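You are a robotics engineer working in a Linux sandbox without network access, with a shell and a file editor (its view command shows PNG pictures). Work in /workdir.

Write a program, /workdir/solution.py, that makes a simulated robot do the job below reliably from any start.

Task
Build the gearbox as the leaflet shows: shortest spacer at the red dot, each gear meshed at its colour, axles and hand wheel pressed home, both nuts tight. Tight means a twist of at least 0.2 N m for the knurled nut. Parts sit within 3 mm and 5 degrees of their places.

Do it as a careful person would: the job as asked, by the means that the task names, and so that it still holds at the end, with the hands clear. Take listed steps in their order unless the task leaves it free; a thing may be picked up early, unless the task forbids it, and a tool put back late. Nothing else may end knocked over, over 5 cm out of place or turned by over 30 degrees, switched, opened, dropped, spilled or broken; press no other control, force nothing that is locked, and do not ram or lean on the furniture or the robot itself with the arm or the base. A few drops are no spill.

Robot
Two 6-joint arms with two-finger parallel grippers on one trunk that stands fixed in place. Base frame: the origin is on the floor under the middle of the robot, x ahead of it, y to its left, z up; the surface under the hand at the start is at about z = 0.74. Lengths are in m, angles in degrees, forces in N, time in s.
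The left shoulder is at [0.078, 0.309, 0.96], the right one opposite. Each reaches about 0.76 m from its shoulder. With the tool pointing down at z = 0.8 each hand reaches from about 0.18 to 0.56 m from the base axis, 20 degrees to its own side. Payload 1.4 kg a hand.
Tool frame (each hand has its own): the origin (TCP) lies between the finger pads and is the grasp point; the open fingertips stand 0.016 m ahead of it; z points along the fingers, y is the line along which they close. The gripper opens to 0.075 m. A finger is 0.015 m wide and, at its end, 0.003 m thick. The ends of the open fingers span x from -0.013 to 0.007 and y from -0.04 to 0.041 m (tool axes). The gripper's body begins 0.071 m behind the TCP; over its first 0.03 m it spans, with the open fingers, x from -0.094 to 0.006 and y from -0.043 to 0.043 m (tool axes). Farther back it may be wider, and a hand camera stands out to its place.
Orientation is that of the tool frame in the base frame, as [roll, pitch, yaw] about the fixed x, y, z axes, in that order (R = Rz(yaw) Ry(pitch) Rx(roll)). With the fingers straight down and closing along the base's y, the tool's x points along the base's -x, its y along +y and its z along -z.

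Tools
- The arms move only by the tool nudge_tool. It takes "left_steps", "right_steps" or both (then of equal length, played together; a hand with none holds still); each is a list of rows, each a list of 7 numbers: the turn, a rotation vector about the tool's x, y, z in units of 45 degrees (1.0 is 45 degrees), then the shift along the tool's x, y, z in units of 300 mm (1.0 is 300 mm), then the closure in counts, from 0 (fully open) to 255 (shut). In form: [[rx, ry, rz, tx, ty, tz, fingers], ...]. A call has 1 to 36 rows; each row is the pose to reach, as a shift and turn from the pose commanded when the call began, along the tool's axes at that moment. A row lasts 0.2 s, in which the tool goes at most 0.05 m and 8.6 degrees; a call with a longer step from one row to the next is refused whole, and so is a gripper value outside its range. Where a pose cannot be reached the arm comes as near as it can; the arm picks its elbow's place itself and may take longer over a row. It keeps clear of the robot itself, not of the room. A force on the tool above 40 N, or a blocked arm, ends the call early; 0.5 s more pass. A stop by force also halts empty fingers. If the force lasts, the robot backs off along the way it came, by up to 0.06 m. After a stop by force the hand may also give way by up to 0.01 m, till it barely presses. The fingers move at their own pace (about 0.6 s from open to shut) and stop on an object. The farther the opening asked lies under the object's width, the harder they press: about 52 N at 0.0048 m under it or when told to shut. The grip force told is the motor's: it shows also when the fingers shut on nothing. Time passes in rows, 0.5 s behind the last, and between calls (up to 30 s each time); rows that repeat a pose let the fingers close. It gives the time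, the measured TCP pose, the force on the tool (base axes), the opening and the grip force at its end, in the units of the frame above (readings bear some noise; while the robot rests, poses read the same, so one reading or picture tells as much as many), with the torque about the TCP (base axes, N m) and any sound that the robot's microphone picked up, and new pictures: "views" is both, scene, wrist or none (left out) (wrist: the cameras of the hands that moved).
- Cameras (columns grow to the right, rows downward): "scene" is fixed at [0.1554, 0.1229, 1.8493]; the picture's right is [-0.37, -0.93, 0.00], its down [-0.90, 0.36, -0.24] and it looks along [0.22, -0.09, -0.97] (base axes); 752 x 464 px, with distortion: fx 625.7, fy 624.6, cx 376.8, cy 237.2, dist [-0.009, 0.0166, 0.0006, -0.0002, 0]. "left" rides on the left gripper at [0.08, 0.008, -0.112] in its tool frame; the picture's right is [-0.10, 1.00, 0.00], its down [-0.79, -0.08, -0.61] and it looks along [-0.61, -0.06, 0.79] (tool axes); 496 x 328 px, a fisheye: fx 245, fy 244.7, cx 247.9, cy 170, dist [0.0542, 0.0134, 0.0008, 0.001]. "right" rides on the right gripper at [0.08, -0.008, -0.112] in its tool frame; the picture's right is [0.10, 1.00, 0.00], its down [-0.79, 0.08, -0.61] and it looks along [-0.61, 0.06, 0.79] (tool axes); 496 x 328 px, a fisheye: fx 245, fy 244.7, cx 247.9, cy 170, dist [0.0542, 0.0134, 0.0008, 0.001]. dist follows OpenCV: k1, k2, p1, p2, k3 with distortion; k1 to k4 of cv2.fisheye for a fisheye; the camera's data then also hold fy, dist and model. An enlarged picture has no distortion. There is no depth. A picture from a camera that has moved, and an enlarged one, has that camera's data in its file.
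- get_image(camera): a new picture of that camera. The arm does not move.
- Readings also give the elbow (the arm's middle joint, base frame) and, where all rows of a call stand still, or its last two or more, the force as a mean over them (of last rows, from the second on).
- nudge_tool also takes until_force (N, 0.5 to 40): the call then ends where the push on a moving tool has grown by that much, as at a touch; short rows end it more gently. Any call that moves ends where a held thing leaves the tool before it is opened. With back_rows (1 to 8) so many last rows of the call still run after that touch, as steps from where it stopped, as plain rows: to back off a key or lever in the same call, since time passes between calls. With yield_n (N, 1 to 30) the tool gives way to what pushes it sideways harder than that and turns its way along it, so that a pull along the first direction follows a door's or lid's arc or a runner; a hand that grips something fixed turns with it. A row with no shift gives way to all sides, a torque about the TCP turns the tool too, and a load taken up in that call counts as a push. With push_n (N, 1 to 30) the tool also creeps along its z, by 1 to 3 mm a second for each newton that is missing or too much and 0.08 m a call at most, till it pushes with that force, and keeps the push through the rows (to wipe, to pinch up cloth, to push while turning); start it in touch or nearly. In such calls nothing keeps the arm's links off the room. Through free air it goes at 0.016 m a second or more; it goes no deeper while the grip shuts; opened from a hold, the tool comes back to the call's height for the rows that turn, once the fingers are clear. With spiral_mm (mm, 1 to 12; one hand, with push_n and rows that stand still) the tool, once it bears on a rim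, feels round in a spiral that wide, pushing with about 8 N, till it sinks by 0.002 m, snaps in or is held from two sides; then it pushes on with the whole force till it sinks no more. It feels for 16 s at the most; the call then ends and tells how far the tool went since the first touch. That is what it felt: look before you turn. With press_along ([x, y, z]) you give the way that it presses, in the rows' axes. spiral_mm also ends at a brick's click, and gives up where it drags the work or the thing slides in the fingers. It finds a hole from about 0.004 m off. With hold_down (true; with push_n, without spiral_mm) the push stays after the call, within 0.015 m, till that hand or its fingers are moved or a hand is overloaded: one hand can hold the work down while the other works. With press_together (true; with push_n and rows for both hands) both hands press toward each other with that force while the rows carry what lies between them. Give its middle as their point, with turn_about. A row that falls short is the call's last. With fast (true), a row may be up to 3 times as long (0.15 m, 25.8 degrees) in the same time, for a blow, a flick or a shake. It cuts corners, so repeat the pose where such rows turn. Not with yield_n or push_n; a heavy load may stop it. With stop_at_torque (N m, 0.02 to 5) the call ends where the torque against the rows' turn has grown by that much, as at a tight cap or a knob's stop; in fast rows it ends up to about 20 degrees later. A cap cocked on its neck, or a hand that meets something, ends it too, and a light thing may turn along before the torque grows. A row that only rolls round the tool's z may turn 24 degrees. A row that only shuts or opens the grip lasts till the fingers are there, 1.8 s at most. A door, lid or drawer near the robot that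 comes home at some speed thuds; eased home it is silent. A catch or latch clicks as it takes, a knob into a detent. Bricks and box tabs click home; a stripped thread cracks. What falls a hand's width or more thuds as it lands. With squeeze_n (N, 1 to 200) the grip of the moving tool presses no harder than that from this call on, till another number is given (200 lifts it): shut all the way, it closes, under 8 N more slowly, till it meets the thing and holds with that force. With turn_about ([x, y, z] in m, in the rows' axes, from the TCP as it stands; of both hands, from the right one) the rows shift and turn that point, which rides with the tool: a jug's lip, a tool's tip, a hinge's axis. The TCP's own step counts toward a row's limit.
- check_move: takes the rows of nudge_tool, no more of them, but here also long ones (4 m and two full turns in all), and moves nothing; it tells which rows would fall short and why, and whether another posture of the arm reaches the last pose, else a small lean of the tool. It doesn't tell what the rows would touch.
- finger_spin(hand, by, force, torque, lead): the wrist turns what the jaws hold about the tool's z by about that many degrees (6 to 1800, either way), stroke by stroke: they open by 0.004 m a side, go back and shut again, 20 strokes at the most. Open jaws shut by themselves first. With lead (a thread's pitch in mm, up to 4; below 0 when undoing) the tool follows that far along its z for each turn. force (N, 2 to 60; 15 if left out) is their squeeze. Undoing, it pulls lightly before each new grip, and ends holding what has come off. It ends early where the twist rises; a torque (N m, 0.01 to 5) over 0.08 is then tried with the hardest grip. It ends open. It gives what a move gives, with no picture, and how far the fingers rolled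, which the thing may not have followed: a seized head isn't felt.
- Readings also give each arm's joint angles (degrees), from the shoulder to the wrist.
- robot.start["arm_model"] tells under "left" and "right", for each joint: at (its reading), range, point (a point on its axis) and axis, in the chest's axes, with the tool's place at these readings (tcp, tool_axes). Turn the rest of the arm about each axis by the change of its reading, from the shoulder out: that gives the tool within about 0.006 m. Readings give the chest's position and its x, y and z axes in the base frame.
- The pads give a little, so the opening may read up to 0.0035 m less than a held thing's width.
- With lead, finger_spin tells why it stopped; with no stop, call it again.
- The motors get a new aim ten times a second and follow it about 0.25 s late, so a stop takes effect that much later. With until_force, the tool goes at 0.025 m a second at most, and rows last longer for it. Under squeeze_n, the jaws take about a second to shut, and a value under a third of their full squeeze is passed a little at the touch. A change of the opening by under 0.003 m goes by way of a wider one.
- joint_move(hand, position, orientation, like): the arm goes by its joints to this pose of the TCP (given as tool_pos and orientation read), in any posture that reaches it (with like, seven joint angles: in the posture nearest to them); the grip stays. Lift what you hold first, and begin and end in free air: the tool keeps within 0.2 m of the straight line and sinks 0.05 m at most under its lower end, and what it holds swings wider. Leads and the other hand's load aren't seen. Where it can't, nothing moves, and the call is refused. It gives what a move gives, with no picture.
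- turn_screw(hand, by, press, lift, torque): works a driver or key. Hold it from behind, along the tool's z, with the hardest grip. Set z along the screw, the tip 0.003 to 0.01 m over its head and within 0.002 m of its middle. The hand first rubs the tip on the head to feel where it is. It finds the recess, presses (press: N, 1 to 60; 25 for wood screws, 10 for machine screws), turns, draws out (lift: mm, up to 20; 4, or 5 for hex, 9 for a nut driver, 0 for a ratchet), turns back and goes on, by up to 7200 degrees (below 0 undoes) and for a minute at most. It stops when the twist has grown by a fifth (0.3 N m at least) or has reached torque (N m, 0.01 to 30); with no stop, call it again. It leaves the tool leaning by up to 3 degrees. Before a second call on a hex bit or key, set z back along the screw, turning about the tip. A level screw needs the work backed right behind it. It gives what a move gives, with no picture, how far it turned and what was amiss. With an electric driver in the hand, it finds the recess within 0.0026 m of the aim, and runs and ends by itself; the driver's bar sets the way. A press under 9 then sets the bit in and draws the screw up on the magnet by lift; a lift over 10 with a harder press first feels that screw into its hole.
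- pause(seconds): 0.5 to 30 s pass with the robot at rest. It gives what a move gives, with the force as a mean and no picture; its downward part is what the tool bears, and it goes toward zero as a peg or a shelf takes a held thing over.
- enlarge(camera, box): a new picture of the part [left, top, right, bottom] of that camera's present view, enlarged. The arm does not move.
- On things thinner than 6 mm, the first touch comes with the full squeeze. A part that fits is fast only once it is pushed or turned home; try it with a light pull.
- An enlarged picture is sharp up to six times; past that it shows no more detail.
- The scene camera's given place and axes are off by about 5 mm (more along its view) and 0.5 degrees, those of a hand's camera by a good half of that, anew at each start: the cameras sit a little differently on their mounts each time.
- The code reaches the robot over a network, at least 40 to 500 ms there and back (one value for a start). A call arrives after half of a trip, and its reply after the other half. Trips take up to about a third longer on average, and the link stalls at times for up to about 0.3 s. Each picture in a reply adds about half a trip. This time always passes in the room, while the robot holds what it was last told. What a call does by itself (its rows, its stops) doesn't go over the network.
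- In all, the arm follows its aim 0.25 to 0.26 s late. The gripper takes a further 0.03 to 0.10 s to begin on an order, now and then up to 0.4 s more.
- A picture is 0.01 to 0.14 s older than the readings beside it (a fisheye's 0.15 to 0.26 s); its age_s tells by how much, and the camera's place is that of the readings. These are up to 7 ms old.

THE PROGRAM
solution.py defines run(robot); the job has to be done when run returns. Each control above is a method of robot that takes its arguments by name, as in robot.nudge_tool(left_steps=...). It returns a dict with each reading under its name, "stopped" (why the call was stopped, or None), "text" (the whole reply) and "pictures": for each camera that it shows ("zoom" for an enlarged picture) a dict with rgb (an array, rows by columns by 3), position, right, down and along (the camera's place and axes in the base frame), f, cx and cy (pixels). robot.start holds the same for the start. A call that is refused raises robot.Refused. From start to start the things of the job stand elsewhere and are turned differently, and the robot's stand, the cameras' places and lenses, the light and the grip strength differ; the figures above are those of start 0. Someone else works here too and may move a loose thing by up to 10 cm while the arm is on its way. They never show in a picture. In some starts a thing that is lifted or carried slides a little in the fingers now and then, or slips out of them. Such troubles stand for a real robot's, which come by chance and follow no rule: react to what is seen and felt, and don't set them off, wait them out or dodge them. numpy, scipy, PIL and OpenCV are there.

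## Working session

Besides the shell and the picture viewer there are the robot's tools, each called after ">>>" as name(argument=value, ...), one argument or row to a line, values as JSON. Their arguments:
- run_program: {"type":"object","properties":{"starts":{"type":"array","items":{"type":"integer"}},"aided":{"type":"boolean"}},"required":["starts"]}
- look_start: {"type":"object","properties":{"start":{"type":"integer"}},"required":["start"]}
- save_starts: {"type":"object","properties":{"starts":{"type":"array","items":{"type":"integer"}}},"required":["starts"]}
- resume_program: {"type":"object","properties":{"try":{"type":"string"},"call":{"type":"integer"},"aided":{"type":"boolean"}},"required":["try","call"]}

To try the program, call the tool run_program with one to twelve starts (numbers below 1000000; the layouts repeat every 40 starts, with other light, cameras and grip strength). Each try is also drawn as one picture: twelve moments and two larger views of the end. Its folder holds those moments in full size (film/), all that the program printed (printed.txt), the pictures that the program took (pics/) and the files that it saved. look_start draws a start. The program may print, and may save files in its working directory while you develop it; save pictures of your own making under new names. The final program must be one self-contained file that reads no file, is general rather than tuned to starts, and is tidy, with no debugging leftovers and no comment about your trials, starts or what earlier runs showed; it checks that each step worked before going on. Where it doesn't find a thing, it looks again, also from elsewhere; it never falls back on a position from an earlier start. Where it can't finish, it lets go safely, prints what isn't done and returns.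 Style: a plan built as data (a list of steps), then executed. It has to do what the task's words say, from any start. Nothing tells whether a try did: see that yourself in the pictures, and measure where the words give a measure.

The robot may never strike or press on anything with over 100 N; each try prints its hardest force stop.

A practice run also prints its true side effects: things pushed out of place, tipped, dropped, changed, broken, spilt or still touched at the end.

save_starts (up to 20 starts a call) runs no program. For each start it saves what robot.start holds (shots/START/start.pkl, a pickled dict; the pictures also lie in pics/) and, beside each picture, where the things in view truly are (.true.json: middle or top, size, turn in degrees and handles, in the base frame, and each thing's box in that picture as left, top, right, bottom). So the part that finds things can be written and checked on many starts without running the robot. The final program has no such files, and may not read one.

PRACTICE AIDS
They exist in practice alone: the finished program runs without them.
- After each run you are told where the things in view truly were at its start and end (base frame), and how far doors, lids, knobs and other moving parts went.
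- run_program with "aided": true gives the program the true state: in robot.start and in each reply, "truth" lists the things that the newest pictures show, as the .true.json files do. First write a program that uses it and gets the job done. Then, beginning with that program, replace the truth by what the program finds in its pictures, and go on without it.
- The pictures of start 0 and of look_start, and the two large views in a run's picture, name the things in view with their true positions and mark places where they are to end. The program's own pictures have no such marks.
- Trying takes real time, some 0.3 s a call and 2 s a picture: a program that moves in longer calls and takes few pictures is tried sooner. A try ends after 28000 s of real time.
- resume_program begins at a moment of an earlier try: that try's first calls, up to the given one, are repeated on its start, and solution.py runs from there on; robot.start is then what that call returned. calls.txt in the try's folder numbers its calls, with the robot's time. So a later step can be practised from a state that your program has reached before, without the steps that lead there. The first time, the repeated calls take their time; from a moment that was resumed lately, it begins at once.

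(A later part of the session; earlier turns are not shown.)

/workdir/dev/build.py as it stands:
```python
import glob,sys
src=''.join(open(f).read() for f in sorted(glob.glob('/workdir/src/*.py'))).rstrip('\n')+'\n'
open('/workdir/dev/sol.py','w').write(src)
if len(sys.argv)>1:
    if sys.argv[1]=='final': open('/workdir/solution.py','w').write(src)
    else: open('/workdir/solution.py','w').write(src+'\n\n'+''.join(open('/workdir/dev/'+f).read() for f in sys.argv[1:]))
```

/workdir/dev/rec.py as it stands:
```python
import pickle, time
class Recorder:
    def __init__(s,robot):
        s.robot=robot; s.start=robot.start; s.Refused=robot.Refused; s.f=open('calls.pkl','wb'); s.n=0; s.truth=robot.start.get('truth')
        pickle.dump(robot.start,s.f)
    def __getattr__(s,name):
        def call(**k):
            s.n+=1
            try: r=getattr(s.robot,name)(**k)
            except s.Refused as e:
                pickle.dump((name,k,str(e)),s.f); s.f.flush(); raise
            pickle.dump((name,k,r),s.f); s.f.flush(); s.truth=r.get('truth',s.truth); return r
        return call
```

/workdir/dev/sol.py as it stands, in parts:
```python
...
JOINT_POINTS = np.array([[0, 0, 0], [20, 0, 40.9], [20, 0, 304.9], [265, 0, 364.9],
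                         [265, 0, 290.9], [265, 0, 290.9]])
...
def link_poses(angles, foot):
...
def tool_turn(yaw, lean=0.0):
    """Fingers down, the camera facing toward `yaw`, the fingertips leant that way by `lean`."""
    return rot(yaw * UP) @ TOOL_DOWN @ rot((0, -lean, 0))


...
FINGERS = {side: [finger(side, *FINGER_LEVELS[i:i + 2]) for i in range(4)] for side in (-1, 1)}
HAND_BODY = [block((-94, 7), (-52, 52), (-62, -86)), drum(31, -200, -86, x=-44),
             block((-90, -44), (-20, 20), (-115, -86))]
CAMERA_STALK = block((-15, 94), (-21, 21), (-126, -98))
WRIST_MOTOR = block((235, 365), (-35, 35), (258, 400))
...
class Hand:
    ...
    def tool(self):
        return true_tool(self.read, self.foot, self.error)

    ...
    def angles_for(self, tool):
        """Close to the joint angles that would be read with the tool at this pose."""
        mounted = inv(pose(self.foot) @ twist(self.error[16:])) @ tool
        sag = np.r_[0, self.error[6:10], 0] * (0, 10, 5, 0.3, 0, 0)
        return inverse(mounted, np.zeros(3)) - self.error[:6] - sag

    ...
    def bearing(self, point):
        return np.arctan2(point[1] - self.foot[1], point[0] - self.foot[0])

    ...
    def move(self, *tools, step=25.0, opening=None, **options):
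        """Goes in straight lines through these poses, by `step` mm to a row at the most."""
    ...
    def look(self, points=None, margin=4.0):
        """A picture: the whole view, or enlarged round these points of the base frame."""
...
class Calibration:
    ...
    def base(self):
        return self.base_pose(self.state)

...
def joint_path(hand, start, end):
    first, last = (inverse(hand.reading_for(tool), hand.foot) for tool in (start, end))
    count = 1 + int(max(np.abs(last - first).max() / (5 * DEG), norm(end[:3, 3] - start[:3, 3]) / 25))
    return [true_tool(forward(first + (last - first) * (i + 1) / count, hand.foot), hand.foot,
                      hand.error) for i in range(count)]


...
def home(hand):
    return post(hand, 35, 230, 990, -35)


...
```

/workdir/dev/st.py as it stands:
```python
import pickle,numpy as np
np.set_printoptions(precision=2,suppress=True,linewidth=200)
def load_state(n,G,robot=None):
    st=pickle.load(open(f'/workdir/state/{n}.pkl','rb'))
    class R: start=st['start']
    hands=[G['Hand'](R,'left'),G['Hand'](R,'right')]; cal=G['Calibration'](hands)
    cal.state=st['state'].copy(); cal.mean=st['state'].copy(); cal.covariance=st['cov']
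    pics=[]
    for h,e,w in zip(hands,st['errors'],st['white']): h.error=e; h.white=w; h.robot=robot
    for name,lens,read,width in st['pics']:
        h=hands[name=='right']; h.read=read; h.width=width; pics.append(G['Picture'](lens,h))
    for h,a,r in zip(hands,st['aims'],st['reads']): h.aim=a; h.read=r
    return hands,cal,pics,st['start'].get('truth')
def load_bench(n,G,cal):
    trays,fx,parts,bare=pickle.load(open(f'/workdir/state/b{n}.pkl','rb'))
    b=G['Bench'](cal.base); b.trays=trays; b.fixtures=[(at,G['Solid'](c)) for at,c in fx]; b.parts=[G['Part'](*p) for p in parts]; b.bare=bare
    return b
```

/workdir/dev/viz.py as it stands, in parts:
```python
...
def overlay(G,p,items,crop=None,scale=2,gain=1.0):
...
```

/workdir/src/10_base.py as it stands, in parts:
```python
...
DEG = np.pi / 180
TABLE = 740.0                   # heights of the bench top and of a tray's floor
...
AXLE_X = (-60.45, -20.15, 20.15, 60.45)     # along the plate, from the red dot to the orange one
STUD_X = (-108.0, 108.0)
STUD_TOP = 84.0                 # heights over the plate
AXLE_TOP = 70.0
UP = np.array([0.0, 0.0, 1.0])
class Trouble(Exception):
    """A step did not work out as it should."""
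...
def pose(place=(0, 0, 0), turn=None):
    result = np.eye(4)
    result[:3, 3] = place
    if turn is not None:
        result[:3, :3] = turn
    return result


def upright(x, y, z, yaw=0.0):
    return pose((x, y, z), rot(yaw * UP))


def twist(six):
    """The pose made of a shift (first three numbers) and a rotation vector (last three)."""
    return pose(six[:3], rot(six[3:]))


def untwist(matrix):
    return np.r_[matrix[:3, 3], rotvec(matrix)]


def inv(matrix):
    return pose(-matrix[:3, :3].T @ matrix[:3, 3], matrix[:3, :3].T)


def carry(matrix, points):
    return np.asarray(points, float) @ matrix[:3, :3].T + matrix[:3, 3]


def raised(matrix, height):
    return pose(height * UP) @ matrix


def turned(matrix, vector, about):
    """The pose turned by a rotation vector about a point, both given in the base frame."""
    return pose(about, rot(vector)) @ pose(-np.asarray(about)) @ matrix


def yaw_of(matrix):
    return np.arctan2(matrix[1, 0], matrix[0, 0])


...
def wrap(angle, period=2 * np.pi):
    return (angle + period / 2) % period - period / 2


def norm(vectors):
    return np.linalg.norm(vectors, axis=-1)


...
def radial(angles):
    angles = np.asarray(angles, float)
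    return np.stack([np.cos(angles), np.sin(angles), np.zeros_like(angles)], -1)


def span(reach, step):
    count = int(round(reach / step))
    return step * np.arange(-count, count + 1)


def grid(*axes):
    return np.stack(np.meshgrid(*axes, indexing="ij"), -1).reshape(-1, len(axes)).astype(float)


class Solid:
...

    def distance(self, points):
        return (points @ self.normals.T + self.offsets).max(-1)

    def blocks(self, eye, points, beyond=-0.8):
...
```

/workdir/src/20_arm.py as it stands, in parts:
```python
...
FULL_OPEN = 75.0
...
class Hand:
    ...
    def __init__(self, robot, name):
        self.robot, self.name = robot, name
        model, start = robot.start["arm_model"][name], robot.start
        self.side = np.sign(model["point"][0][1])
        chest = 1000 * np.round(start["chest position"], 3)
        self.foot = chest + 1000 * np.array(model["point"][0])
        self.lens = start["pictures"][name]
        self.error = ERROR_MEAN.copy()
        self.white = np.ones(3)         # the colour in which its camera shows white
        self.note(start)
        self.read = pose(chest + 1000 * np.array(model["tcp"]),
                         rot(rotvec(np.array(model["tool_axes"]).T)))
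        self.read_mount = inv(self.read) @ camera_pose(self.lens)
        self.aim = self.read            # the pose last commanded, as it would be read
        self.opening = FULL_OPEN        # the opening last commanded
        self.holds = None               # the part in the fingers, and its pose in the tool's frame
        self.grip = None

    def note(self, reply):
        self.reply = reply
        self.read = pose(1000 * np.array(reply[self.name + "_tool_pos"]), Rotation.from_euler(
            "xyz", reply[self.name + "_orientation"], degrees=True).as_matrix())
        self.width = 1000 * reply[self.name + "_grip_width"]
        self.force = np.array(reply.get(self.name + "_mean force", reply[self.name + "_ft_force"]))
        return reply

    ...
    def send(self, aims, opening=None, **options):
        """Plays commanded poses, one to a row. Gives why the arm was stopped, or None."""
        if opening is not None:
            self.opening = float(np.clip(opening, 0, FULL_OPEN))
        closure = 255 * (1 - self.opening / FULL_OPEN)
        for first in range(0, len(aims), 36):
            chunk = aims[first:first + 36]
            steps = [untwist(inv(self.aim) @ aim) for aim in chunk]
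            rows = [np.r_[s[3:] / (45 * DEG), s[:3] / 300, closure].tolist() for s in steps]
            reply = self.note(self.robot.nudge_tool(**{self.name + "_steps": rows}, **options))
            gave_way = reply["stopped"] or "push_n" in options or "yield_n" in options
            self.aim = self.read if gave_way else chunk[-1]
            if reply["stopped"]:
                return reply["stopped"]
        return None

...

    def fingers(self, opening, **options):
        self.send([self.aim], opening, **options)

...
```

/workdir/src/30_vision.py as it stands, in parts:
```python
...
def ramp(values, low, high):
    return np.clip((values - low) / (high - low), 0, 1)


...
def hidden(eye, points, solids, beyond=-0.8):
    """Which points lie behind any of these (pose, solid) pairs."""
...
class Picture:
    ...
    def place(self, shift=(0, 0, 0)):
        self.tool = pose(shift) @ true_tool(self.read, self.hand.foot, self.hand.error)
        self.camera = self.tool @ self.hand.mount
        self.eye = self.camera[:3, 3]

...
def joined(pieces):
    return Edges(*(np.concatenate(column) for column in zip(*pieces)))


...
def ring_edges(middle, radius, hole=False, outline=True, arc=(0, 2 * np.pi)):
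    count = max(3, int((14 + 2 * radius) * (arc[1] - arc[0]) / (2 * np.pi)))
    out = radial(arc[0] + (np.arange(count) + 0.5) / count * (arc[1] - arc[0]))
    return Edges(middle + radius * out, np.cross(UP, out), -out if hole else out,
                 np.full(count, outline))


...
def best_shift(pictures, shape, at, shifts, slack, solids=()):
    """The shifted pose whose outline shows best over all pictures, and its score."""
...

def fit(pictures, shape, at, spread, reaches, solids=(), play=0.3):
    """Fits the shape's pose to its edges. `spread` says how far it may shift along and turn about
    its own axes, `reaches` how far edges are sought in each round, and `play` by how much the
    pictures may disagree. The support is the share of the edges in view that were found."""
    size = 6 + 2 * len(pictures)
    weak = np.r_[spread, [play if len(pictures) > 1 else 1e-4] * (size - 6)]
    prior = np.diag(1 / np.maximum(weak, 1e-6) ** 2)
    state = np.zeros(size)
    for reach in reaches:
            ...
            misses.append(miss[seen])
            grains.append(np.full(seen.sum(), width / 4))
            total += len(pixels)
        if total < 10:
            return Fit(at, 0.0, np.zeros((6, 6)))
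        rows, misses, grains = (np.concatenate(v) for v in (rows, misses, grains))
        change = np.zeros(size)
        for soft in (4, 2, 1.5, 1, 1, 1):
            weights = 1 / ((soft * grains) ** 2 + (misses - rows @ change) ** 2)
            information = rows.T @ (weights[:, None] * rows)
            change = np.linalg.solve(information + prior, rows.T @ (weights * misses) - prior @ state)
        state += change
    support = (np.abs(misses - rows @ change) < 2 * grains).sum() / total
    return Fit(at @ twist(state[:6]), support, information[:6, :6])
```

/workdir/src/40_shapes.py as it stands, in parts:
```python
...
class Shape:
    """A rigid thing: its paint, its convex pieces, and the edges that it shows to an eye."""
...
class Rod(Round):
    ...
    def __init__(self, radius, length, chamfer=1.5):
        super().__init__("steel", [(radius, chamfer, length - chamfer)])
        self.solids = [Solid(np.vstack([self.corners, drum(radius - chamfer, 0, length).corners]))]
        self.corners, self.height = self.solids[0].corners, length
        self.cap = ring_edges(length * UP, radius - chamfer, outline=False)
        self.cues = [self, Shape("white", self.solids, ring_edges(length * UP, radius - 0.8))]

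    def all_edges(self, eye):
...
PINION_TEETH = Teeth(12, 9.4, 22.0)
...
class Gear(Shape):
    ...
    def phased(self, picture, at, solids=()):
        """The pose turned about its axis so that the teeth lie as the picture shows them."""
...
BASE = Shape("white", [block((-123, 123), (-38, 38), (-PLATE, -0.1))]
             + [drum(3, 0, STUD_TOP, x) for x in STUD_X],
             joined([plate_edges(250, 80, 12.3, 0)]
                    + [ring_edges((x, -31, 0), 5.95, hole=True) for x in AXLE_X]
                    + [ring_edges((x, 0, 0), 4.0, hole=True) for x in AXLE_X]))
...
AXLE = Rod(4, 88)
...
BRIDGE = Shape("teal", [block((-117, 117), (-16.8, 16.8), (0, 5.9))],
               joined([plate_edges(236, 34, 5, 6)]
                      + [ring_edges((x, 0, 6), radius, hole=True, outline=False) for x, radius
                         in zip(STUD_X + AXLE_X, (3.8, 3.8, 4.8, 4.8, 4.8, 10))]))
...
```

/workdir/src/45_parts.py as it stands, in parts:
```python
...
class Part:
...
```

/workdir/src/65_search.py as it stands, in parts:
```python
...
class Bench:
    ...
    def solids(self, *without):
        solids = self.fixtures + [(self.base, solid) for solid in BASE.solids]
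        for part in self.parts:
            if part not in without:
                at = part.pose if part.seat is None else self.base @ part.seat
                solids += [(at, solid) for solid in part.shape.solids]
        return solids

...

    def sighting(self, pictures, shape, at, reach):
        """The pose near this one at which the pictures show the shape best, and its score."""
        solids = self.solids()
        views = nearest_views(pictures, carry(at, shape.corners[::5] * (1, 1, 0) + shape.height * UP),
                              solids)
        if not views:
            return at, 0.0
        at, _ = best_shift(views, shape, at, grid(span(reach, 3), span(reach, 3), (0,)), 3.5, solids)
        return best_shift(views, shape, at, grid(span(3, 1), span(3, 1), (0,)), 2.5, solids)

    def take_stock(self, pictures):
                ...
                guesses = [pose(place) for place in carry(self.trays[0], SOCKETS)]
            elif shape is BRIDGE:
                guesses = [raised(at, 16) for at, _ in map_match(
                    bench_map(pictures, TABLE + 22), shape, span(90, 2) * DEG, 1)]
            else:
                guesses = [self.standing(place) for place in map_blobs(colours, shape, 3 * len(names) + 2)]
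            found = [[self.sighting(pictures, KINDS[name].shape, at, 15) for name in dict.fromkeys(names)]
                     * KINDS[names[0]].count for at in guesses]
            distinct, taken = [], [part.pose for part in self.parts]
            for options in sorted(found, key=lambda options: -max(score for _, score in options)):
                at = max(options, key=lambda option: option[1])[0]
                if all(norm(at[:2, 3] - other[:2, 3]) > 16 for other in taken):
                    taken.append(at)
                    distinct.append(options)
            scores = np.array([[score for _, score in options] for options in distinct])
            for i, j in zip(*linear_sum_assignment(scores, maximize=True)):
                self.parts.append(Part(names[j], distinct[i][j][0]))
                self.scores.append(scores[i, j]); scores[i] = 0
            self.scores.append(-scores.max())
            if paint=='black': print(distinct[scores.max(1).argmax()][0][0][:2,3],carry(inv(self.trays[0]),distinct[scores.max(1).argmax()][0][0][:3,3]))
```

```bash
cd /workdir; python3 - <<'E'
s=open('src/65_search.py').read()
s=s.replace("            if paint=='black': print(distinct[scores.max(1).argmax()][0][0][:2,3],carry(inv(self.trays[0]),distinct[scores.max(1).argmax()][0][0][:3,3]))\n","")
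s=s.replace('''                if all(norm(at[:2, 3] - other[:2, 3]) > 16 for other in taken):
''','''                if all(norm(at[:2, 3] - other[:2, 3]) > 13 for other in taken) and not self.covered(at):
''').replace("distinct, taken = [], [part.pose for part in self.parts]","distinct, taken = [], []")
s=s.replace('''    def sighting(self''','''    def covered(self, at, *without):
        """Whether another part stands at this place."""
        others = [(part.pose, solid) for part in self.parts if part not in without
                  for solid in part.shape.solids]
        return hidden(at[:3, 3] + 500 * UP, at[None, :3, 3], others)[0]

    def sighting(self''')
s=s.replace('''                at = part.pose if part.seat is None else self.base @ part.seat
                solids += [(at, solid) for solid in part.shape.solids]''','''                solids += [(part.pose, solid) for solid in part.shape.solids]''')
open('src/65_search.py','w').write(s)
s=open('src/10_base.py').read()
s=s.replace('''    def distance(self, points):
        return (points @ self.normals.T + self.offsets).max(-1)
''','''    def skin(self, step):
        """Points all over its surface."""
        points = []
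        for face in self.corners[ConvexHull(self.corners).simplices]:
            shares = np.linspace(0, 1, 2 + int(2 * norm(np.ptp(face, axis=0)) / step))
            shares = grid(shares, shares)
            points.append(face[0] + shares[shares.sum(1) < 1.001] @ (face[1:] - face[0]))
        points = np.vstack(points)
        _, some = np.unique(np.round(points / step), axis=0, return_index=True)
        return np.vstack([self.corners, points[some]])
''')
open('src/10_base.py','w').write(s)
open('src/70_room.py','w').write('''# ---------------------------------------------------------------- keeping clear

FINGER_SKIN = np.vstack([solid.skin(step) for solid, step in zip(FINGERS[1], (2.5, 4, 5, 6))])
BODY_SKIN = np.vstack([solid.skin(6) for solid in HAND_BODY + [CAMERA_STALK]])
MOTOR_SKIN = WRIST_MOTOR.skin(20)
LIMB_RADIUS = 42.0
MARGINS = (1, 2, 4, 7, 12)


def hand_skin(tool, *widths):
    fingers = [(FINGER_SKIN + (0, width / 2, 0)) * (1, side, 1) for width in widths for side in (-1, 1)]
    return carry(tool, np.vstack(fingers + [BODY_SKIN]))


def arm_skin(hand, tool):
    links = pose(hand.foot) @ twist(hand.error[16:]) @ link_poses(hand.angles_for(tool), np.zeros(3))
    points = [carry(links[3], MOTOR_SKIN)]
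    for i in (1, 2):
        line = carry(links[i], np.linspace(JOINT_POINTS[i], JOINT_POINTS[i + 1], 24))
        points += [line + LIMB_RADIUS * (np.sin(a) * links[i][:3, 1] - np.cos(a) * UP)
                   for a in span(1.2, 0.3)]
    return np.vstack(points)


class Relief:
    """How high things stand on each square millimetre of the bench, widened by each margin."""

    CORNER, SIZE = np.array([0, -800]), np.array([1000, 1600])

    def __init__(self, solids):
        heights = np.full(self.SIZE, TABLE, np.float32)
        for corners in sorted((carry(at, solid.corners) for at, solid in solids),
                              key=lambda corners: corners[:, 2].max()):
            cv2.fillConvexPoly(heights, cv2.convexHull(self.cells(corners)[:, ::-1]),
                               corners[:, 2].max())
        self.heights = np.stack([cv2.dilate(heights, cv2.getStructuringElement(
            cv2.MORPH_ELLIPSE, (2 * margin + 1,) * 2)) for margin in MARGINS], -1)

    def cells(self, points):
        return np.clip(np.round(points[:, :2] - self.CORNER), 0, self.SIZE - 1).astype(np.int32)

    def margin(self, points, low=None):
        """The widest margin by which the points stay clear, or 0. Points near the height `low`
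        need it only to the sides."""
        share = 1 if low is None else ramp(points[:, 2:], low + 8, low + 40)
        clear = points[:, 2:] - share * np.array(MARGINS) > self.heights[tuple(self.cells(points).T)]
        return max(clear.all(0) * MARGINS)


def travel(hand, goal, bench, **options):
    """Lifts the hand as far as need be, swings it over to the goal, and lowers it there."""
    relief, start = Relief(bench.solids(hand.holds)), hand.tool
    width = max(hand.width, options.get("opening", 0))
    load = np.zeros((0, 3)) if hand.holds is None else carry(
        hand.grip, np.vstack([solid.skin(4) for solid in hand.holds.shape.solids]))
    for height in np.arange(min(start[2, 3], goal[2, 3]), 1060, 8):
        ends = [in_reach(hand, raised(end, max(0, height - end[2, 3]))) for end in (start, goal)]
        path = [ends[0]] + joint_path(hand, *ends)
        if all(relief.margin(np.vstack([hand_skin(tool, width), arm_skin(hand, tool),
                                        carry(tool, load)])) == MARGINS[-1] for tool in path):
            return hand.move(*path, goal, **options)
    raise Trouble("there is no free way for the arm")


def in_reach(hand, tool):
    """The pose, with the tool leant outward by as much as the arm needs to reach it."""
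    for lean in np.arange(0, 30, 2) * DEG:
        leant = turned(tool, lean * np.cross(radial(hand.bearing(tool[:3, 3])), UP), tool[:3, 3])
        if hand.room(leant) > 1.5 * DEG:
            return leant
    return tool


# ---------------------------------------------------------------- choosing a grip

PAD = np.array([0.0, 0.0, 9.0])         # the point of the tool that a held part's axis runs through
GAP = 4.5                               # between a part and each open finger
MARGIN_COST = dict(zip((0,) + MARGINS, (np.inf, 6, 2.5, 0.8, 0.25, 0)))


def holding_pose(kind, at, yaw, lean):
    """Where the tool holds an upright part."""
    turn = tool_turn(yaw, lean)
    below = -((FINGERS[1][0].corners - PAD) @ turn[2]).min()
    return pose(at[:3, 3] + (kind.tips + below) * UP - turn @ PAD, turn)


def pose_cost(hand, kind, tool, rise, relief, gap=GAP):
    room = hand.room(tool, raised(tool, rise))
    if room < 3 * DEG:
        return np.inf
    skin = np.vstack([hand_skin(tool, kind.width, kind.width + 2 * gap), arm_skin(hand, tool)])
    return MARGIN_COST[relief.margin(skin, skin[:, 2].min())] + ramp(room, 25 * DEG, 0) \\
        + 0.1 * hand.angles_for(tool)[5] ** 2


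def best_yaw(hand, kind, at, yaws, lean, rise, relief, gap=GAP):
    return min((pose_cost(hand, kind, holding_pose(kind, at, yaw, lean), rise, relief, gap), yaw)
               for yaw in yaws)


''')
open('src/75_hands.py','w').write('''# ---------------------------------------------------------------- measuring from near by

def measure(picture, shape, at, reach, spread, solids):
    """Fits a shape that is expected within `reach` of this pose, as seen across the view."""
    across = np.linalg.svd((at[:3, 3] - picture.eye)[None])[2][1:]
    flat = np.eye(3)[:2] if spread[2] < spread[0] else across
    for far, step in ((reach, 1.5), (1.5, 0.5)):
        at, score = best_shift([picture], shape, at, grid(span(far, step), span(far, step)) @ flat,
                               3 if isinstance(shape, Gear) else step + 0.5, solids)
    for reaches in ((1.5, 1), (0.6, 0.4, 0.3)):
        if isinstance(shape, Gear):
            at = shape.phased(picture, at, solids)
        found = fit([picture], shape, at, spread, reaches, solids)
        at = found.pose
    return found


def see_base(hand, bench):
    corners = carry(bench.base, grid(span(128, 16), span(43, 21.5), (0,)))
    picture = hand.look(corners)
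    if hand.holds:
        hand.holds.pose = picture.tool @ hand.grip
    solids = bench.solids()[len(bench.fixtures) + len(BASE.solids):]
    found = fit([picture], BASE, bench.base, (5, 5, 2, 0.3 * DEG, 0.3 * DEG, 3 * DEG),
                (4, 2.5, 1.5, 0.8, 0.5), solids)
    show(picture, BASE, found, solids)
    return found


def see_grip(hand, bench):
    part = hand.holds
    picture = hand.look(carry(hand.tool @ hand.grip, part.shape.corners), 8)
    found = measure(picture, part.shape, picture.tool @ hand.grip, 3, (2, 2, 2, 0.03, 0.03, 0), ())
    show(picture, part.shape, found, ())
    hand.grip, part.pose = inv(picture.tool) @ found.pose, found.pose
    return found


def see_part(hand, part, bench, reach, spread):
    solids = bench.solids(part)
    picture = hand.look(carry(part.pose, part.shape.corners), 4 + 1.5 * reach)
    found = measure(picture, part.shape, part.pose, reach, spread, solids)
    show(picture, part.shape, found, solids)
    return found


''')
E
cat > dev/dbg.py <<'E'
import sys; sys.path.insert(0,'/workdir/dev')
import viz
from PIL import Image as _I
_n=[0]; _R=[None]
def show(p,shape,f,solids):
    im=viz.overlay(globals(),p,[(shape,f.pose,solids)],25,gain=1.4); im=cv2.resize(im,(400,400),interpolation=cv2.INTER_AREA)
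    cv2.putText(im,f'{_n[0]} c{p.hand.robot.n} {f.support:.2f}',(3,16),0,.55,(255,0,255),2); _I.fromarray(im).save(f'v{_n[0]:03d}.jpg',quality=88); _n[0]+=1
def P6(m): t=untwist(m); return np.r_[t[:3],t[3:]/DEG]
def TR(robot,name,near):
    c=[t for t in robot.truth or [] if name in t['name']]
    if not c: return None
    t=min(c,key=lambda t:norm(1000*np.array(t['centre'][:2])-near[:2,3])); return t['centre'][:2],t['foot_top_z'],t['tilt']
E
cat > dev/mv.py <<'E'
import sys,glob; sys.path.insert(0,'/workdir/dev')
import viz,numpy as np
from PIL import Image
d=glob.glob(f'/workdir/runs/{sys.argv[1]}*' if '_' not in sys.argv[1] else f'/workdir/runs/{sys.argv[1]}')[0]; fs=sorted(glob.glob(d+'/v*.jpg'))
if len(sys.argv)>2:
    ix=[]
    for a in sys.argv[2:]:
        a=a.split('-'); ix+=range(int(a[0]),int(a[-1])+1)
    fs=[fs[i] for i in ix if i<len(fs)]
viz.grid([np.array(Image.open(f)) for f in fs],min(len(fs),5 if len(fs)>8 else 4),size=300 if len(fs)>8 else 380)
E
cat > dev/x_axle.py <<'E'
def run(robot):
    robot=Recorder(robot)
    hands,cal,pics,truth=load_state(0,globals(),robot); L,R=hands; b=load_bench(0,globals(),cal); h=L
    YAWS=np.arange(0,360,15)*DEG
    for i,part in enumerate([p for p in b.parts if p.name=='axle'][:2]):
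        k=part.kind; rel=Relief(b.solids(part)); seat=upright(AXLE_X[i],0,-18); lean=(0,30)[i]*DEG
        c1,y1=best_yaw(h,k,part.pose,YAWS,lean,40,rel); c2,y2=best_yaw(h,k,b.base@seat,YAWS,lean,30,rel); print(c1,y1/DEG,c2,y2/DEG)
        travel(h,raised(holding_pose(k,part.pose,y1,lean),45),b,opening=30)
        f=see_part(h,part,b,8,(6,6,1.5,.005,.005,0)); print('seen',P6(part.pose),P6(f.pose)); part.pose=f.pose
        t=holding_pose(k,part.pose,y1,lean); h.move(raised(t,30),t,t,step=6,opening=k.width+2*GAP)
        f=see_part(h,part,b,3,(3,3,1.5,.005,.005,0)); print('seen',P6(f.pose),'off',P6(inv(t)@h.tool)); part.pose=f.pose
        h.fingers(0); h.holds=part; h.grip=inv(h.tool)@part.pose; g=h.grip; print('width',h.width,h.reply['left_grasp_force'])
        h.move(raised(t,30),step=6)
        t=holding_pose(k,b.base@seat,y2,lean); travel(h,raised(t,18+8),b)
        for j in range(3):
            if j<2: see_grip(h,b); print('grip',P6(inv(g)@h.grip)); g=h.grip
            B=see_base(h,b).pose; at=h.tool@h.grip; print('base',P6(inv(b.base)@B),'part',P6(inv(B@seat)@at@upright(0,0,0,yaw_of(B)-yaw_of(at))),TR(robot,'axle',at))
            t=B@seat@upright(0,0,0,yaw_of(at)-yaw_of(B))@inv(h.grip)
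            if j<2: h.move(raised(t,18+(5,2)[j]),step=1)
        for z in (14,10,5,0,-4,-8):
            s=h.move(raised(t,z),raised(t,z),raised(t,z),step=1); r=h.reply; h.look(); print(z,P6(inv(B@seat)@h.tool@h.grip)[:3],h.force,s,TR(robot,'axle',at),[l for l in r['text'].split('\n') if not l.startswith(('left_','right_','chest','time','left j'))])
        see_grip(h,b); print('grip',P6(inv(g)@h.grip))
        h.move(h.tool); h.fingers(20); h.move(raised(h.tool,50),step=8); h.holds=None; h.look(); print(TR(robot,'axle',at),TR(robot,'base',at))
    print(list(r))
E
python3 dev/build.py rec.py st.py dbg.py x_axle.py
```

```text
(no output)
```

>>> resume_program(
  try="008_start0",
  call=97,
  aided=true,
)

```text
start 0: the program ran to its end; ended at 230 s after 63 calls; force stops 0; side effects: none; picture: runs/012_start0/film.png
truly, at the start (base frame, m): gearbox base middle [0.424, 0.061, 0.792], turned 174.0 degrees; shortest spacer middle [0.383, 0.295, 0.75], turned 178.0 degrees; red gearbox gear middle [0.346, -0.237, 0.755], turned -90.0 degrees; short spacer middle [0.314, 0.5, 0.752], turned 44.0 degrees; blue gearbox gear middle [0.377, -0.406, 0.751], turned 102.0 degrees; long spacer middle [0.41, 0.215, 0.762], turned -141.0 degrees; green gearbox gear middle [0.346, -0.157, 0.755], turned -90.0 degrees; longest spacer middle [0.454, 0.383, 0.768], turned 7.0 degrees; orange gearbox gear middle [0.421, -0.232, 0.761], turned -90.0 degrees; gearbox pillar middle [0.62, -0.204, 0.771], turned 31.0 degrees; gearbox pillar middle [0.565, -0.028, 0.771], turned -160.0 degrees; gearbox bridge middle [0.329, 0.322, 0.759], turned -92.0 degrees; steel axle middle [0.487, 0.396, 0.788], turned -92.0 degrees; steel axle middle [0.485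, 0.342, 0.788], turned -92.0 degrees; steel axle middle [0.483, 0.287, 0.788], turned -92.0 degrees; steel axle middle [0.481, 0.232, 0.788], turned -92.0 degrees
truly, at the end (base frame, m): gearbox base middle [0.424, 0.061, 0.792], turned 174.0 degrees; shortest spacer middle [0.383, 0.295, 0.75], turned 178.0 degrees; red gearbox gear middle [0.346, -0.237, 0.755], turned -90.0 degrees; short spacer middle [0.314, 0.5, 0.752], turned 44.0 degrees; blue gearbox gear middle [0.377, -0.406, 0.751], turned 102.0 degrees; long spacer middle [0.41, 0.215, 0.762], turned -141.0 degrees; green gearbox gear middle [0.346, -0.157, 0.755], turned -90.0 degrees; longest spacer middle [0.454, 0.383, 0.768], turned 7.0 degrees; orange gearbox gear middle [0.421, -0.232, 0.761], turned -90.0 degrees; gearbox pillar middle [0.62, -0.204, 0.771], turned 31.0 degrees; gearbox pillar middle [0.565, -0.028, 0.771], turned -160.0 degrees; gearbox bridge middle [0.329, 0.322, 0.759], turned -92.0 degrees; steel axle middle [0.487, 0.396, 0.788], turned -92.0 degrees; steel axle middle [0.485, 0.342, 0.788], turned -92.0 degrees; steel axle middle [0.484, 0.054, 0.795], turned 87.0 degrees; steel axle middle [0.444, 0.059, 0.79], turned -107.0 degrees
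1.22 21.43  0.33 -0.55 -0.  ] ([0.483, 0.054], [0.769, 0.857], 2)
14 [ 1.38  0.92 14.15] [ 1.73 -1.02  0.69] None ([0.482, 0.054], [0.761, 0.849], 2) []
10 [ 0.74  0.89 10.83] [0.33 0.25 1.51] None ([0.483, 0.054], [0.758, 0.846], 2) []
5 [0.8  0.89 7.37] [ 1.58 -1.75  3.45] None ([0.483, 0.053], [0.755, 0.843], 2) []
0 [ 0.49 -0.58  3.87] [ 2.15 -2.16  7.02] None ([0.482, 0.053], [0.752, 0.84], 3) []
-4 [ 0.59 -0.8   3.22] [-1.71  0.61  8.31] None ([0.482, 0.053], [0.752, 0.84], 3) []
-8 [ 0.41 -1.38  1.96] [-0.48 -1.11 11.46] None ([0.482, 0.053], [0.751, 0.839], 3) []
grip [-0.25 -0.08 -0.93 -0.38  0.46  0.  ]
([0.483, 0.054], [0.751, 0.839], 1) ([0.424, 0.061], [0.74, 0.844], 0)
0.0005668533798834216 345.0 0.0003021390903254146 330.0
seen [481.62 229.59 744.     0.     0.     0.  ] [483.5  229.02 742.22  -0.1   -0.02   0.  ]
seen [483.36 228.44 743.65  -0.06   0.01   0.  ] off [ 0.52  0.4  -1.32 -0.2   0.23  0.15]
width 6.8 51.8
grip [-0.73  0.3  -1.94  0.18  0.16  0.  ]
base [-0.23 -0.73 -0.24 -0.   -0.18  0.16] part [ 2.06  1.35 23.32  0.19 -0.25  0.  ] ([0.442, 0.058], [0.767, 0.855], 0)
grip [ 0.05  0.05 -0.07  0.08  0.14  0.  ]
base [-0.58 -0.99  0.01  0.01 -0.17  0.17] part [ 2.68  0.91 22.39  0.07 -0.44  0.  ] ([0.441, 0.058], [0.766, 0.855], 0)
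base [-0.73 -1.09 -0.02  0.05 -0.14  0.19] part [ 2.26  0.01 20.21  0.04 -0.44  0.  ] ([0.442, 0.059], [0.764, 0.852], 0)
14 [ 0.7   0.36 14.49] [-0.19  0.13  4.73] None ([0.444, 0.059], [0.759, 0.847], 0) []
10 [ 0.75  0.54 12.23] [-0.4   0.31  3.64] None ([0.444, 0.059], [0.757, 0.845], 0) []
5 [0.9  1.45 7.68] [-2.33  1.6   4.79] None ([0.444, 0.059], [0.752, 0.84], 0) []
0 [0.67 0.16 5.33] [-2.8   1.17 10.6 ] None ([0.444, 0.059], [0.751, 0.839], 0) []
-4 [0.78 0.58 1.13] [-2.34  1.05 10.39] None ([0.444, 0.059], [0.746, 0.835], 0) ['heard: snap']
-8 [-0.19  0.43 -0.16] [-3.7   2.35 16.03] None ([0.444, 0.059], [0.746, 0.834], 0) []
grip [-0.26  0.13  0.07  0.11  0.25  0.  ]
([0.444, 0.059], [0.746, 0.834], 0) ([0.424, 0.061], [0.74, 0.844], 0)
['stopped', 'text', 'time', 'left_tool_pos', 'left_orientation', 'left_ft_force', 'left_mean force', 'left_moment', 'left_grip_width', 'left_grasp_force', 'left_joint angles', 'left_elbow', 'right_tool_pos', 'right_orientation', 'right_ft_force', 'right_mean force', 'right_moment', 'right_grip_width', 'right_grasp_force', 'right_joint angles', 'right_elbow', "left joints allow a turn about the tool's z of", 'chest position', 'chest axes', 'truth', 'pictures']
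```

```bash
cd /workdir; head -9 runs/012_start0/printed.txt; python3 dev/mv.py 012
```

```text
0.38587418636627735 45.0 0.7712195987259511 225.0
seen [484.09 283.54 744.     0.     0.     0.  ] [486.7  284.83 734.02   0.27  -0.28   0.  ]
seen [486.6  284.58 736.41   0.26  -0.17   0.  ] off [ 0.39 -0.01 -1.48 -0.02  0.1   0.2 ]
width 6.6 52.1
grip [ 0.07 -0.22  1.45  0.35 -0.66 -0.  ]
base [ 0.15  1.57  0.24 -0.05 -0.04 -0.06] part [ 1.48 -0.89 28.92  0.91 -0.9   0.01] ([0.483, 0.056], [0.777, 0.865], 0)
grip [ 0.8   0.64  1.19  0.81 -1.03 -0.  ]
base [-0.17  1.13  0.74 -0.11  0.07 -0.03] part [ 3.92  2.2  23.66  1.5  -1.6   0.02] ([0.481, 0.054], [0.771, 0.859], 0)
base [-0.01  1.17  0.35 -0.15  0.02 -0.08] part [ 1.01  1.22 21.43  0.33 -0.55 -0.  ] ([0.483, 0.054], [0.769, 0.857], 2)
```

View /tmp/a.png

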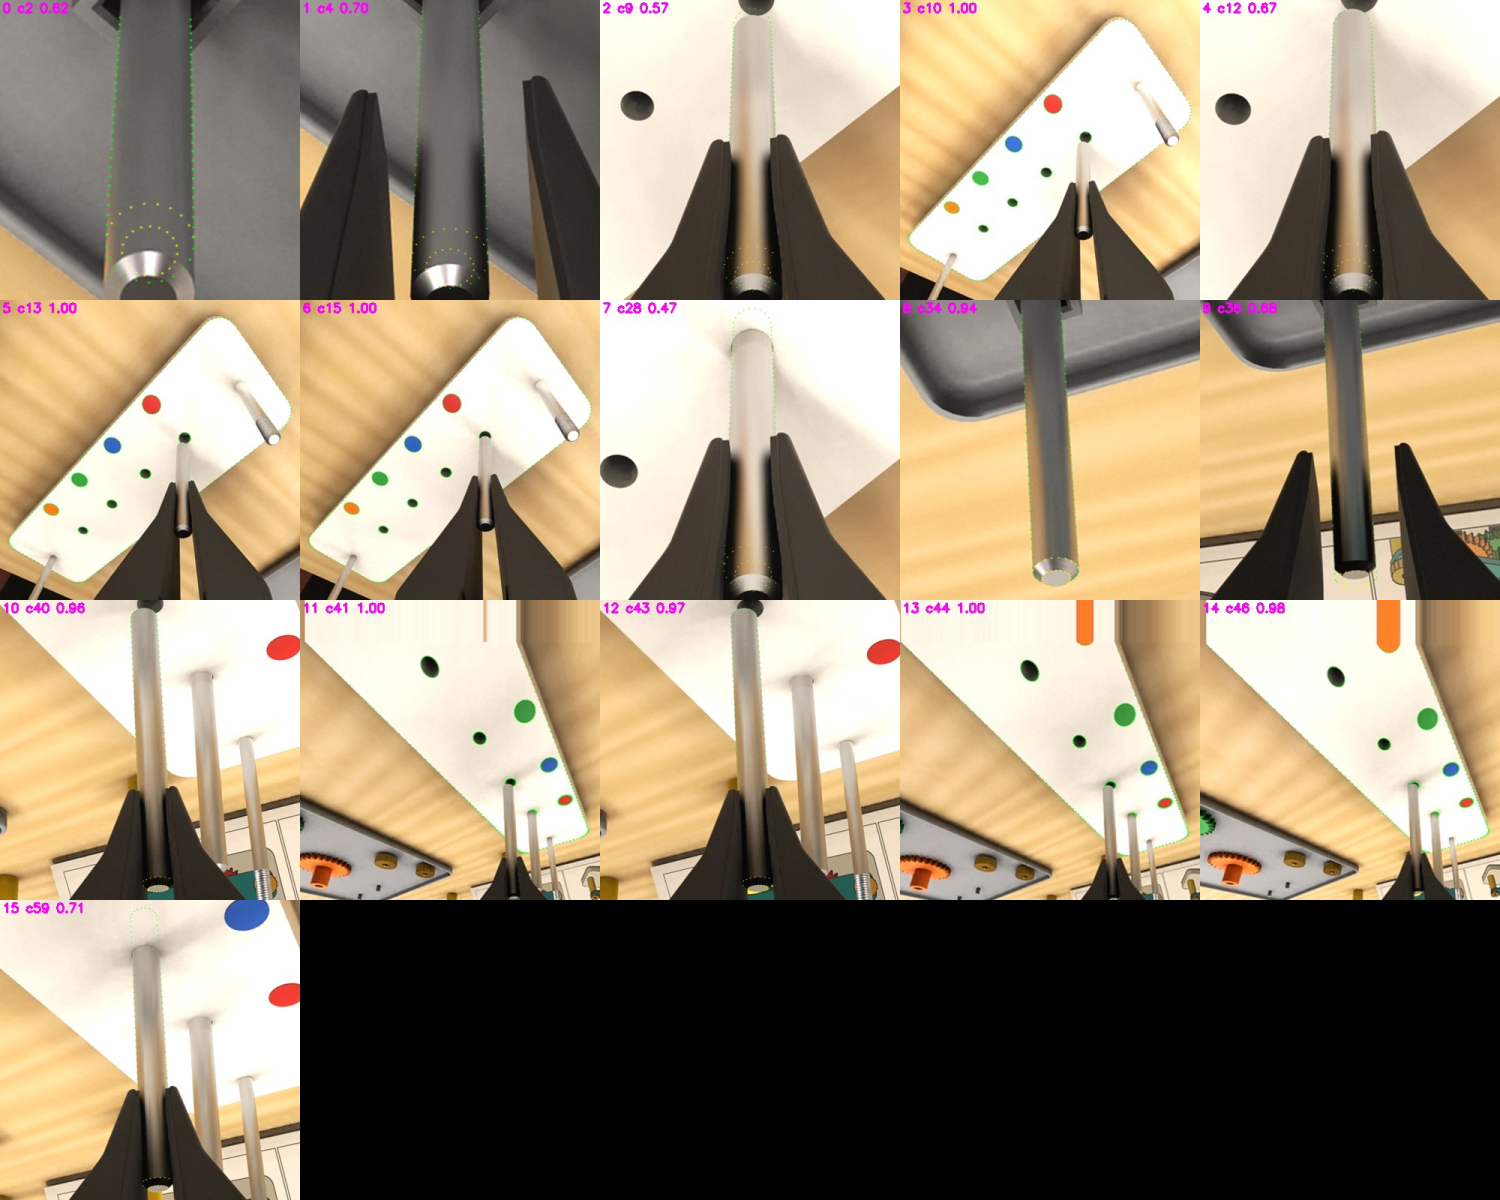

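```bash
cd /workdir
python3 - <<'E'
s=open('src/10_base.py').read()
s=s.replace("AXLE_TOP = 70.0","AXLE_TOP = 74.0\nHUB_TOP = 82.0")
open('src/10_base.py','w').write(s)
s=open('src/20_arm.py').read()
s=s.replace('''            gave_way = reply["stopped"] or "push_n" in options or "yield_n" in options
            self.aim = self.read if gave_way else chunk[-1]
            if reply["stopped"]:
''','''            self.aim = chunk[-1]
            if reply["stopped"] or "push_n" in options:
                self.aim, self.aim_known = self.read, False
            if reply["stopped"]:
''')
s=s.replace('''        self.opening = FULL_OPEN ''','''        self.aim_known = True           # false after a call that stopped or gave way
        self.opening = FULL_OPEN ''')
s=s.replace('''    def fingers(self''','''    def take_aim(self):
        """In free air, gives the arm a commanded pose that is known exactly."""
        if not self.aim_known:
            self.note(self.robot.joint_move(
                hand=self.name, position=(self.aim[:3, 3] / 1000).tolist(),
                orientation=Rotation.from_matrix(self.aim[:3, :3]).as_euler("xyz", True).tolist()))
            self.aim_known = True

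    def fingers(self''')
s=s.replace('''        self.reply = reply
''','''        self.reply = reply
        self.heard += [line for line in reply["text"].splitlines() if line.startswith("heard")]
''').replace('''        self.note(start)
''','''        self.heard = []
        self.note(start)
''')
open('src/20_arm.py','w').write(s)
s=open('src/30_vision.py').read()
s=s.replace("def fit(pictures, shape, at, spread, reaches, solids=(), play=0.3):","def fit(pictures, shape, at, spread, reaches, solids=(), play=0.3, trust=1.0):")
s=s.replace("weights = 1 / ((soft","weights = trust / ((soft")
open('src/30_vision.py','w').write(s)
s=open('src/40_shapes.py').read()
s=s.replace('''        self.cues = [self, Shape("white", self.solids, ring_edges(length * UP, radius - 0.8))]
''','''        self.cues = [self, Shape("steel", self.solids, joined(
            [ring_edges(length * UP, radius - chamfer), ring_edges((length - chamfer) * UP, radius)]))]
''')
open('src/40_shapes.py','w').write(s)
s=open('src/45_parts.py').read()
s+='''# A step: the part, its place along the plate, the heights of its foot over the plate where it
# first meets what it goes onto and where it ends, and how it is brought home.
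Step = namedtuple("Step", "part x entry level action")
PLAN = [Step("axle", x, 0, AXLE_TOP - AXLE.height, "press") for x in AXLE_X] + [
    Step("12 mm spacer", AXLE_X[0], AXLE_TOP, 0, "slide"),
    Step("24 mm spacer", AXLE_X[1], AXLE_TOP, 0, "slide"),
    Step("36 mm spacer", AXLE_X[2], AXLE_TOP, 0, "slide"),
    Step("48 mm spacer", AXLE_X[3], AXLE_TOP, 0, "slide"),
    Step("red gear", AXLE_X[0], AXLE_TOP, 12, "slide"),
    Step("blue gear", AXLE_X[1], AXLE_TOP, 24, "mesh"),
    Step("green gear", AXLE_X[2], AXLE_TOP, 36, "mesh"),
    Step("orange gear", AXLE_X[3], AXLE_TOP, 48, "mesh"),
    Step("pillar", STUD_X[0], STUD_TOP, 0, "slide"),
    Step("pillar", STUD_X[1], STUD_TOP, 0, "slide"),
    Step("bridge", 0, STUD_TOP, 62, "slide"),
    Step("nut", STUD_X[0], STUD_TOP, 68, "screw"),
    Step("nut", STUD_X[1], STUD_TOP, 68, "screw"),
    Step("hand wheel", AXLE_X[3], HUB_TOP, 70, "press"),
]


'''
open('src/45_parts.py','w').write(s)
s=open('src/70_room.py').read()
s=s.replace("PAD = np.array([0.0, 0.0, 9.0]) ","PAD = np.array([-1.0, 0.0, 9.0])")
a=s.index('def best_yaw')
s=s[:a]+'''def grip_yaws(part, at):
    """The ways the tool may face to hold the part at this pose."""
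    if part.shape is BRIDGE:
        return yaw_of(at) + np.array([0, np.pi])
    if PINION_TEETH in getattr(part.shape, "teeth", ()):
        return yaw_of(at) + np.arange(15, 360, 30) * DEG
    return np.arange(0, 360, 10) * DEG


def best_hold(hand, part, at, yaws, lean, rise, relief, gap=GAP):
    """The cost and the yaw of the best way to hold the part at this pose and lift it by `rise`."""
    return min((pose_cost(hand, part.kind, holding_pose(part.kind, at, yaw, lean), rise, relief, gap),
                yaw) for yaw in yaws)


Route = namedtuple("Route", "cost hand part lean pick_yaw place_yaw drop")


def direct_routes(hands, part, step, bench):
    relief, seat = Relief(bench.solids(part)), bench.base @ upright(step.x, 0, step.level)
    yaws = grip_yaws(part, seat) if part.shape is BRIDGE else np.arange(0, 360, 10) * DEG
    for hand, lean in itertools.product(hands, np.arange(0, 56, 5) * DEG):
        pick = best_hold(hand, part, part.pose, grip_yaws(part, part.pose), lean, 35, relief)
        if pick[0] == np.inf:
            continue
        for drop in (0, 8, 16, 24) if "spacer" in part.name else (0,):
            place = best_hold(hand, part, raised(seat, drop), yaws, lean,
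                              step.entry + 10 - step.level - drop, relief, 2.5)
            liked = (20 if part.shape is AXLE else 0) * DEG
            yield Route(pick[0] + place[0] + drop / 12 + abs(lean - liked) / (25 * DEG), hand, part,
                        lean, pick[1], place[1], drop)


'''
open('src/70_room.py','w').write(s)
open('src/75_hands.py','w').write('''# ---------------------------------------------------------------- measuring from near by

def measure(picture, shape, at, ways, reach, spread, solids):
    """Fits a shape that is expected within `reach` of this pose, along one or two ways."""
    for far, step in ((reach, 1.0), (1.0, 0.34)):
        at, score = best_shift([picture], shape, at, grid(*[span(far, step)] * len(ways)) @ ways,
                               3 if isinstance(shape, Gear) else step + 0.3, solids)
    for reaches in ((1.5, 1), (0.6, 0.4, 0.4)):
        if isinstance(shape, Gear):
            at = shape.phased(picture, at, solids)
        found = fit([picture], shape, at, spread, reaches, solids, trust=0.2)
        at = found.pose
    show(picture, shape, found, solids)
    return found


def see_base(hand, bench):
    corners = carry(bench.base, grid(span(128, 16), span(43, 21.5), (0,)))
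    picture = hand.look(corners)
    if hand.holds:
        hand.holds.pose = picture.tool @ hand.grip
    solids = bench.solids()[len(bench.fixtures) + len(BASE.solids):]
    found = fit([picture], BASE, bench.base, (5, 5, 2, 0.3 * DEG, 0.3 * DEG, 3 * DEG),
                (4, 2.5, 1.5, 0.8, 0.5), solids)
    show(picture, BASE, found, solids)
    return found


def see_grip(hand, bench):
    part = hand.holds
    picture = hand.look(carry(hand.tool @ hand.grip, part.shape.corners), 8)
    at = picture.tool @ hand.grip
    across = np.linalg.svd((at[:3, 3] - picture.eye)[None])[2][1:]
    found = measure(picture, part.shape, at, across, 3, (1.5, 1.5, 1.5, 0.02, 0.02, 0), bench.solids(part))
    hand.grip, part.pose = inv(picture.tool) @ found.pose, found.pose
    return found


def see_part(hand, part, bench, ways, reach, spread):
    solids = bench.solids(part)
    picture = hand.look(carry(part.pose, part.shape.corners), 4 + 1.5 * reach)
    return measure(picture, part.shape, part.pose, ways, reach, spread, solids)


''')
E
cat >> dev/dbg.py <<'E'
def extra(r): return [l for l in r['text'].split('\n') if not l.startswith(('left_','right_','chest','time','left j','right j'))]
NM={'12 mm spacer':'shortest spacer','24 mm spacer':'short spacer','36 mm spacer':'long spacer','48 mm spacer':'longest spacer'}
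def TP(robot,part): return TR(robot,NM.get(part.name,part.name.replace(' gear',' gearbox gear')),part.pose)
def checkpoint(robot,hands,b,i):
    pickle.dump(([(h.aim,h.read,h.opening,h.width,h.aim_known,h.grip,b.parts.index(h.holds) if h.holds else None) for h in hands],b.base,[(p.name,p.pose,p.seat) for p in b.parts]),open(f'ck{i}.pkl','wb')); print('== ck',i,'call',robot.n)
def restore(d,i,hands,b):
    H,b.base,P=pickle.load(open(f'/workdir/runs/{d}/ck{i}.pkl','rb')); b.parts=[]
    for n,at,seat in P: b.parts.append(Part(n,at)); b.parts[-1].seat=seat
    for h,v in zip(hands,H): h.aim,h.read,h.opening,h.width,h.aim_known,h.grip,k=v; h.holds=None if k is None else b.parts[k]
_log=open('log.txt','w')
import builtins
def print(*a): builtins.print(*a,file=_log,flush=True)
E
cat > dev/x_all.py <<'E'
def dev_pick(robot,hands,b,step):
    r=min((r for p in b.parts if p.name==step.part and p.seat is None for r in direct_routes(hands,p,step,b)),key=lambda r:r.cost)
    h,part,lean=r.hand,r.part,r.lean; k=part.kind
    print(step.part,h.name,'cost %.1f lean %.0f yaws %.0f %.0f drop %d'%(r.cost,lean/DEG,r.pick_yaw/DEG,r.place_yaw/DEG,r.drop))
    for o in hands:
        if o is not h and norm(o.tool[:3,3]-home(o)[:3,3])>20: travel(o,home(o),b)
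    travel(h,raised(holding_pose(k,part.pose,r.pick_yaw,lean),part.shape.height-k.tips+20),b,opening=k.width+20)
    f=see_part(h,part,b,np.eye(3)[:2],12,(6,6,1,.005,.005,.1*(k.shape is BRIDGE))); print(' seen',P6(f.pose)-P6(part.pose)); part.pose=f.pose
    ys=grip_yaws(part,part.pose); y1=ys[np.abs(wrap(ys-r.pick_yaw)).argmin()]
    t=holding_pose(k,part.pose,y1,lean); h.move(raised(t,part.shape.height-k.tips+5),t,t,step=5,opening=k.width+2*GAP)
    f=see_part(h,part,b,np.eye(3)[:2],3,(3,3,1,.005,.005,.1*(k.shape is BRIDGE))); print(' seen',P6(f.pose)-P6(part.pose),'off',P6(inv(t)@h.tool)); part.pose=f.pose
    h.fingers(0); h.holds=part; h.grip=inv(h.tool)@part.pose; print(' width',h.width)
    h.move(raised(t,28),step=6)
    return r
def dev_align(robot,r,b,step):
    h,part=r.hand,r.part; k=part.kind; seat=upright(step.x,0,step.level); up=step.entry-step.level; g=h.grip
    t=holding_pose(k,b.base@seat,r.place_yaw,r.lean); travel(h,raised(t,up+10),b)
    for j in range(2):
        see_grip(h,b); print(' grip',P6(inv(g)@h.grip)); g=h.grip
        B=see_base(h,b).pose; at=h.tool@h.grip; y=yaw_of(at)-yaw_of(B)
        print(' base',P6(inv(b.base)@B),'part',P6(inv(B@seat)@raised(at,-up)@upright(0,0,0,-y)),TP(robot,part))
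        if k.shape is BRIDGE: y=0
        if step.action=='mesh':
            prev=[p for p in b.parts if p.name==PLAN[PLAN.index(step)-1].part][0]
            y+=wrap(-(12*yaw_of(prev.seat)+np.pi)/28-y,2*np.pi/28)
        t=B@seat@upright(0,0,0,y)@inv(h.grip)
        if j==0: h.move(raised(t,up+7),raised(t,up+3),step=1.5)
    return B,t,seat@upright(0,0,0,y)
def run(robot):
    robot=Recorder(robot)
    hands,cal,pics,truth=load_state(0,globals(),robot); b=load_bench(0,globals(),cal)
    for p in b.parts:
        if p.name=='bridge' and np.sin(yaw_of(p.pose))>0: p.pose=p.pose@upright(0,0,0,np.pi)
    for i,step in enumerate(PLAN[:15]):
        r=dev_pick(robot,hands,b,step); h,part=r.hand,r.part; k=part.kind; up=step.entry-step.level
        B,t,seat=dev_align(robot,r,b,step)
        zs=[up-8]+({'press':[0,-8,-14],'mesh':[12,4,-1]}.get(step.action,[r.drop+4,r.drop-1]))
        for z in zs:
            s=h.move(raised(t,z),raised(t,z),raised(t,z),step=2); rp=h.reply; d=P6(inv(B@seat)@h.tool@h.grip); print('  ',z,d[:3],h.force,s,extra(rp))
            if d[2]>z+6 and z>0: print('BLOCKED'); return
        h.move(raised(t,d[2])); h.fingers(k.width+5); h.move(raised(t,max(up,k.shape.height)-k.tips+12),step=8); h.holds=None
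        part.pose=B@seat; f=see_part(h,part,b,UP[None],12,(.5,.5,3,.01,.01,0)); print(' after',P6(inv(part.pose)@f.pose),TP(robot,part),h.heard); h.heard=[]
        part.seat=upright(step.x,0,step.level,yaw_of(f.pose)-yaw_of(B)); part.pose=b.base@part.seat
        checkpoint(robot,hands,b,i+1)
E
python3 dev/build.py rec.py st.py dbg.py x_all.py
```

```text
(no output)
```

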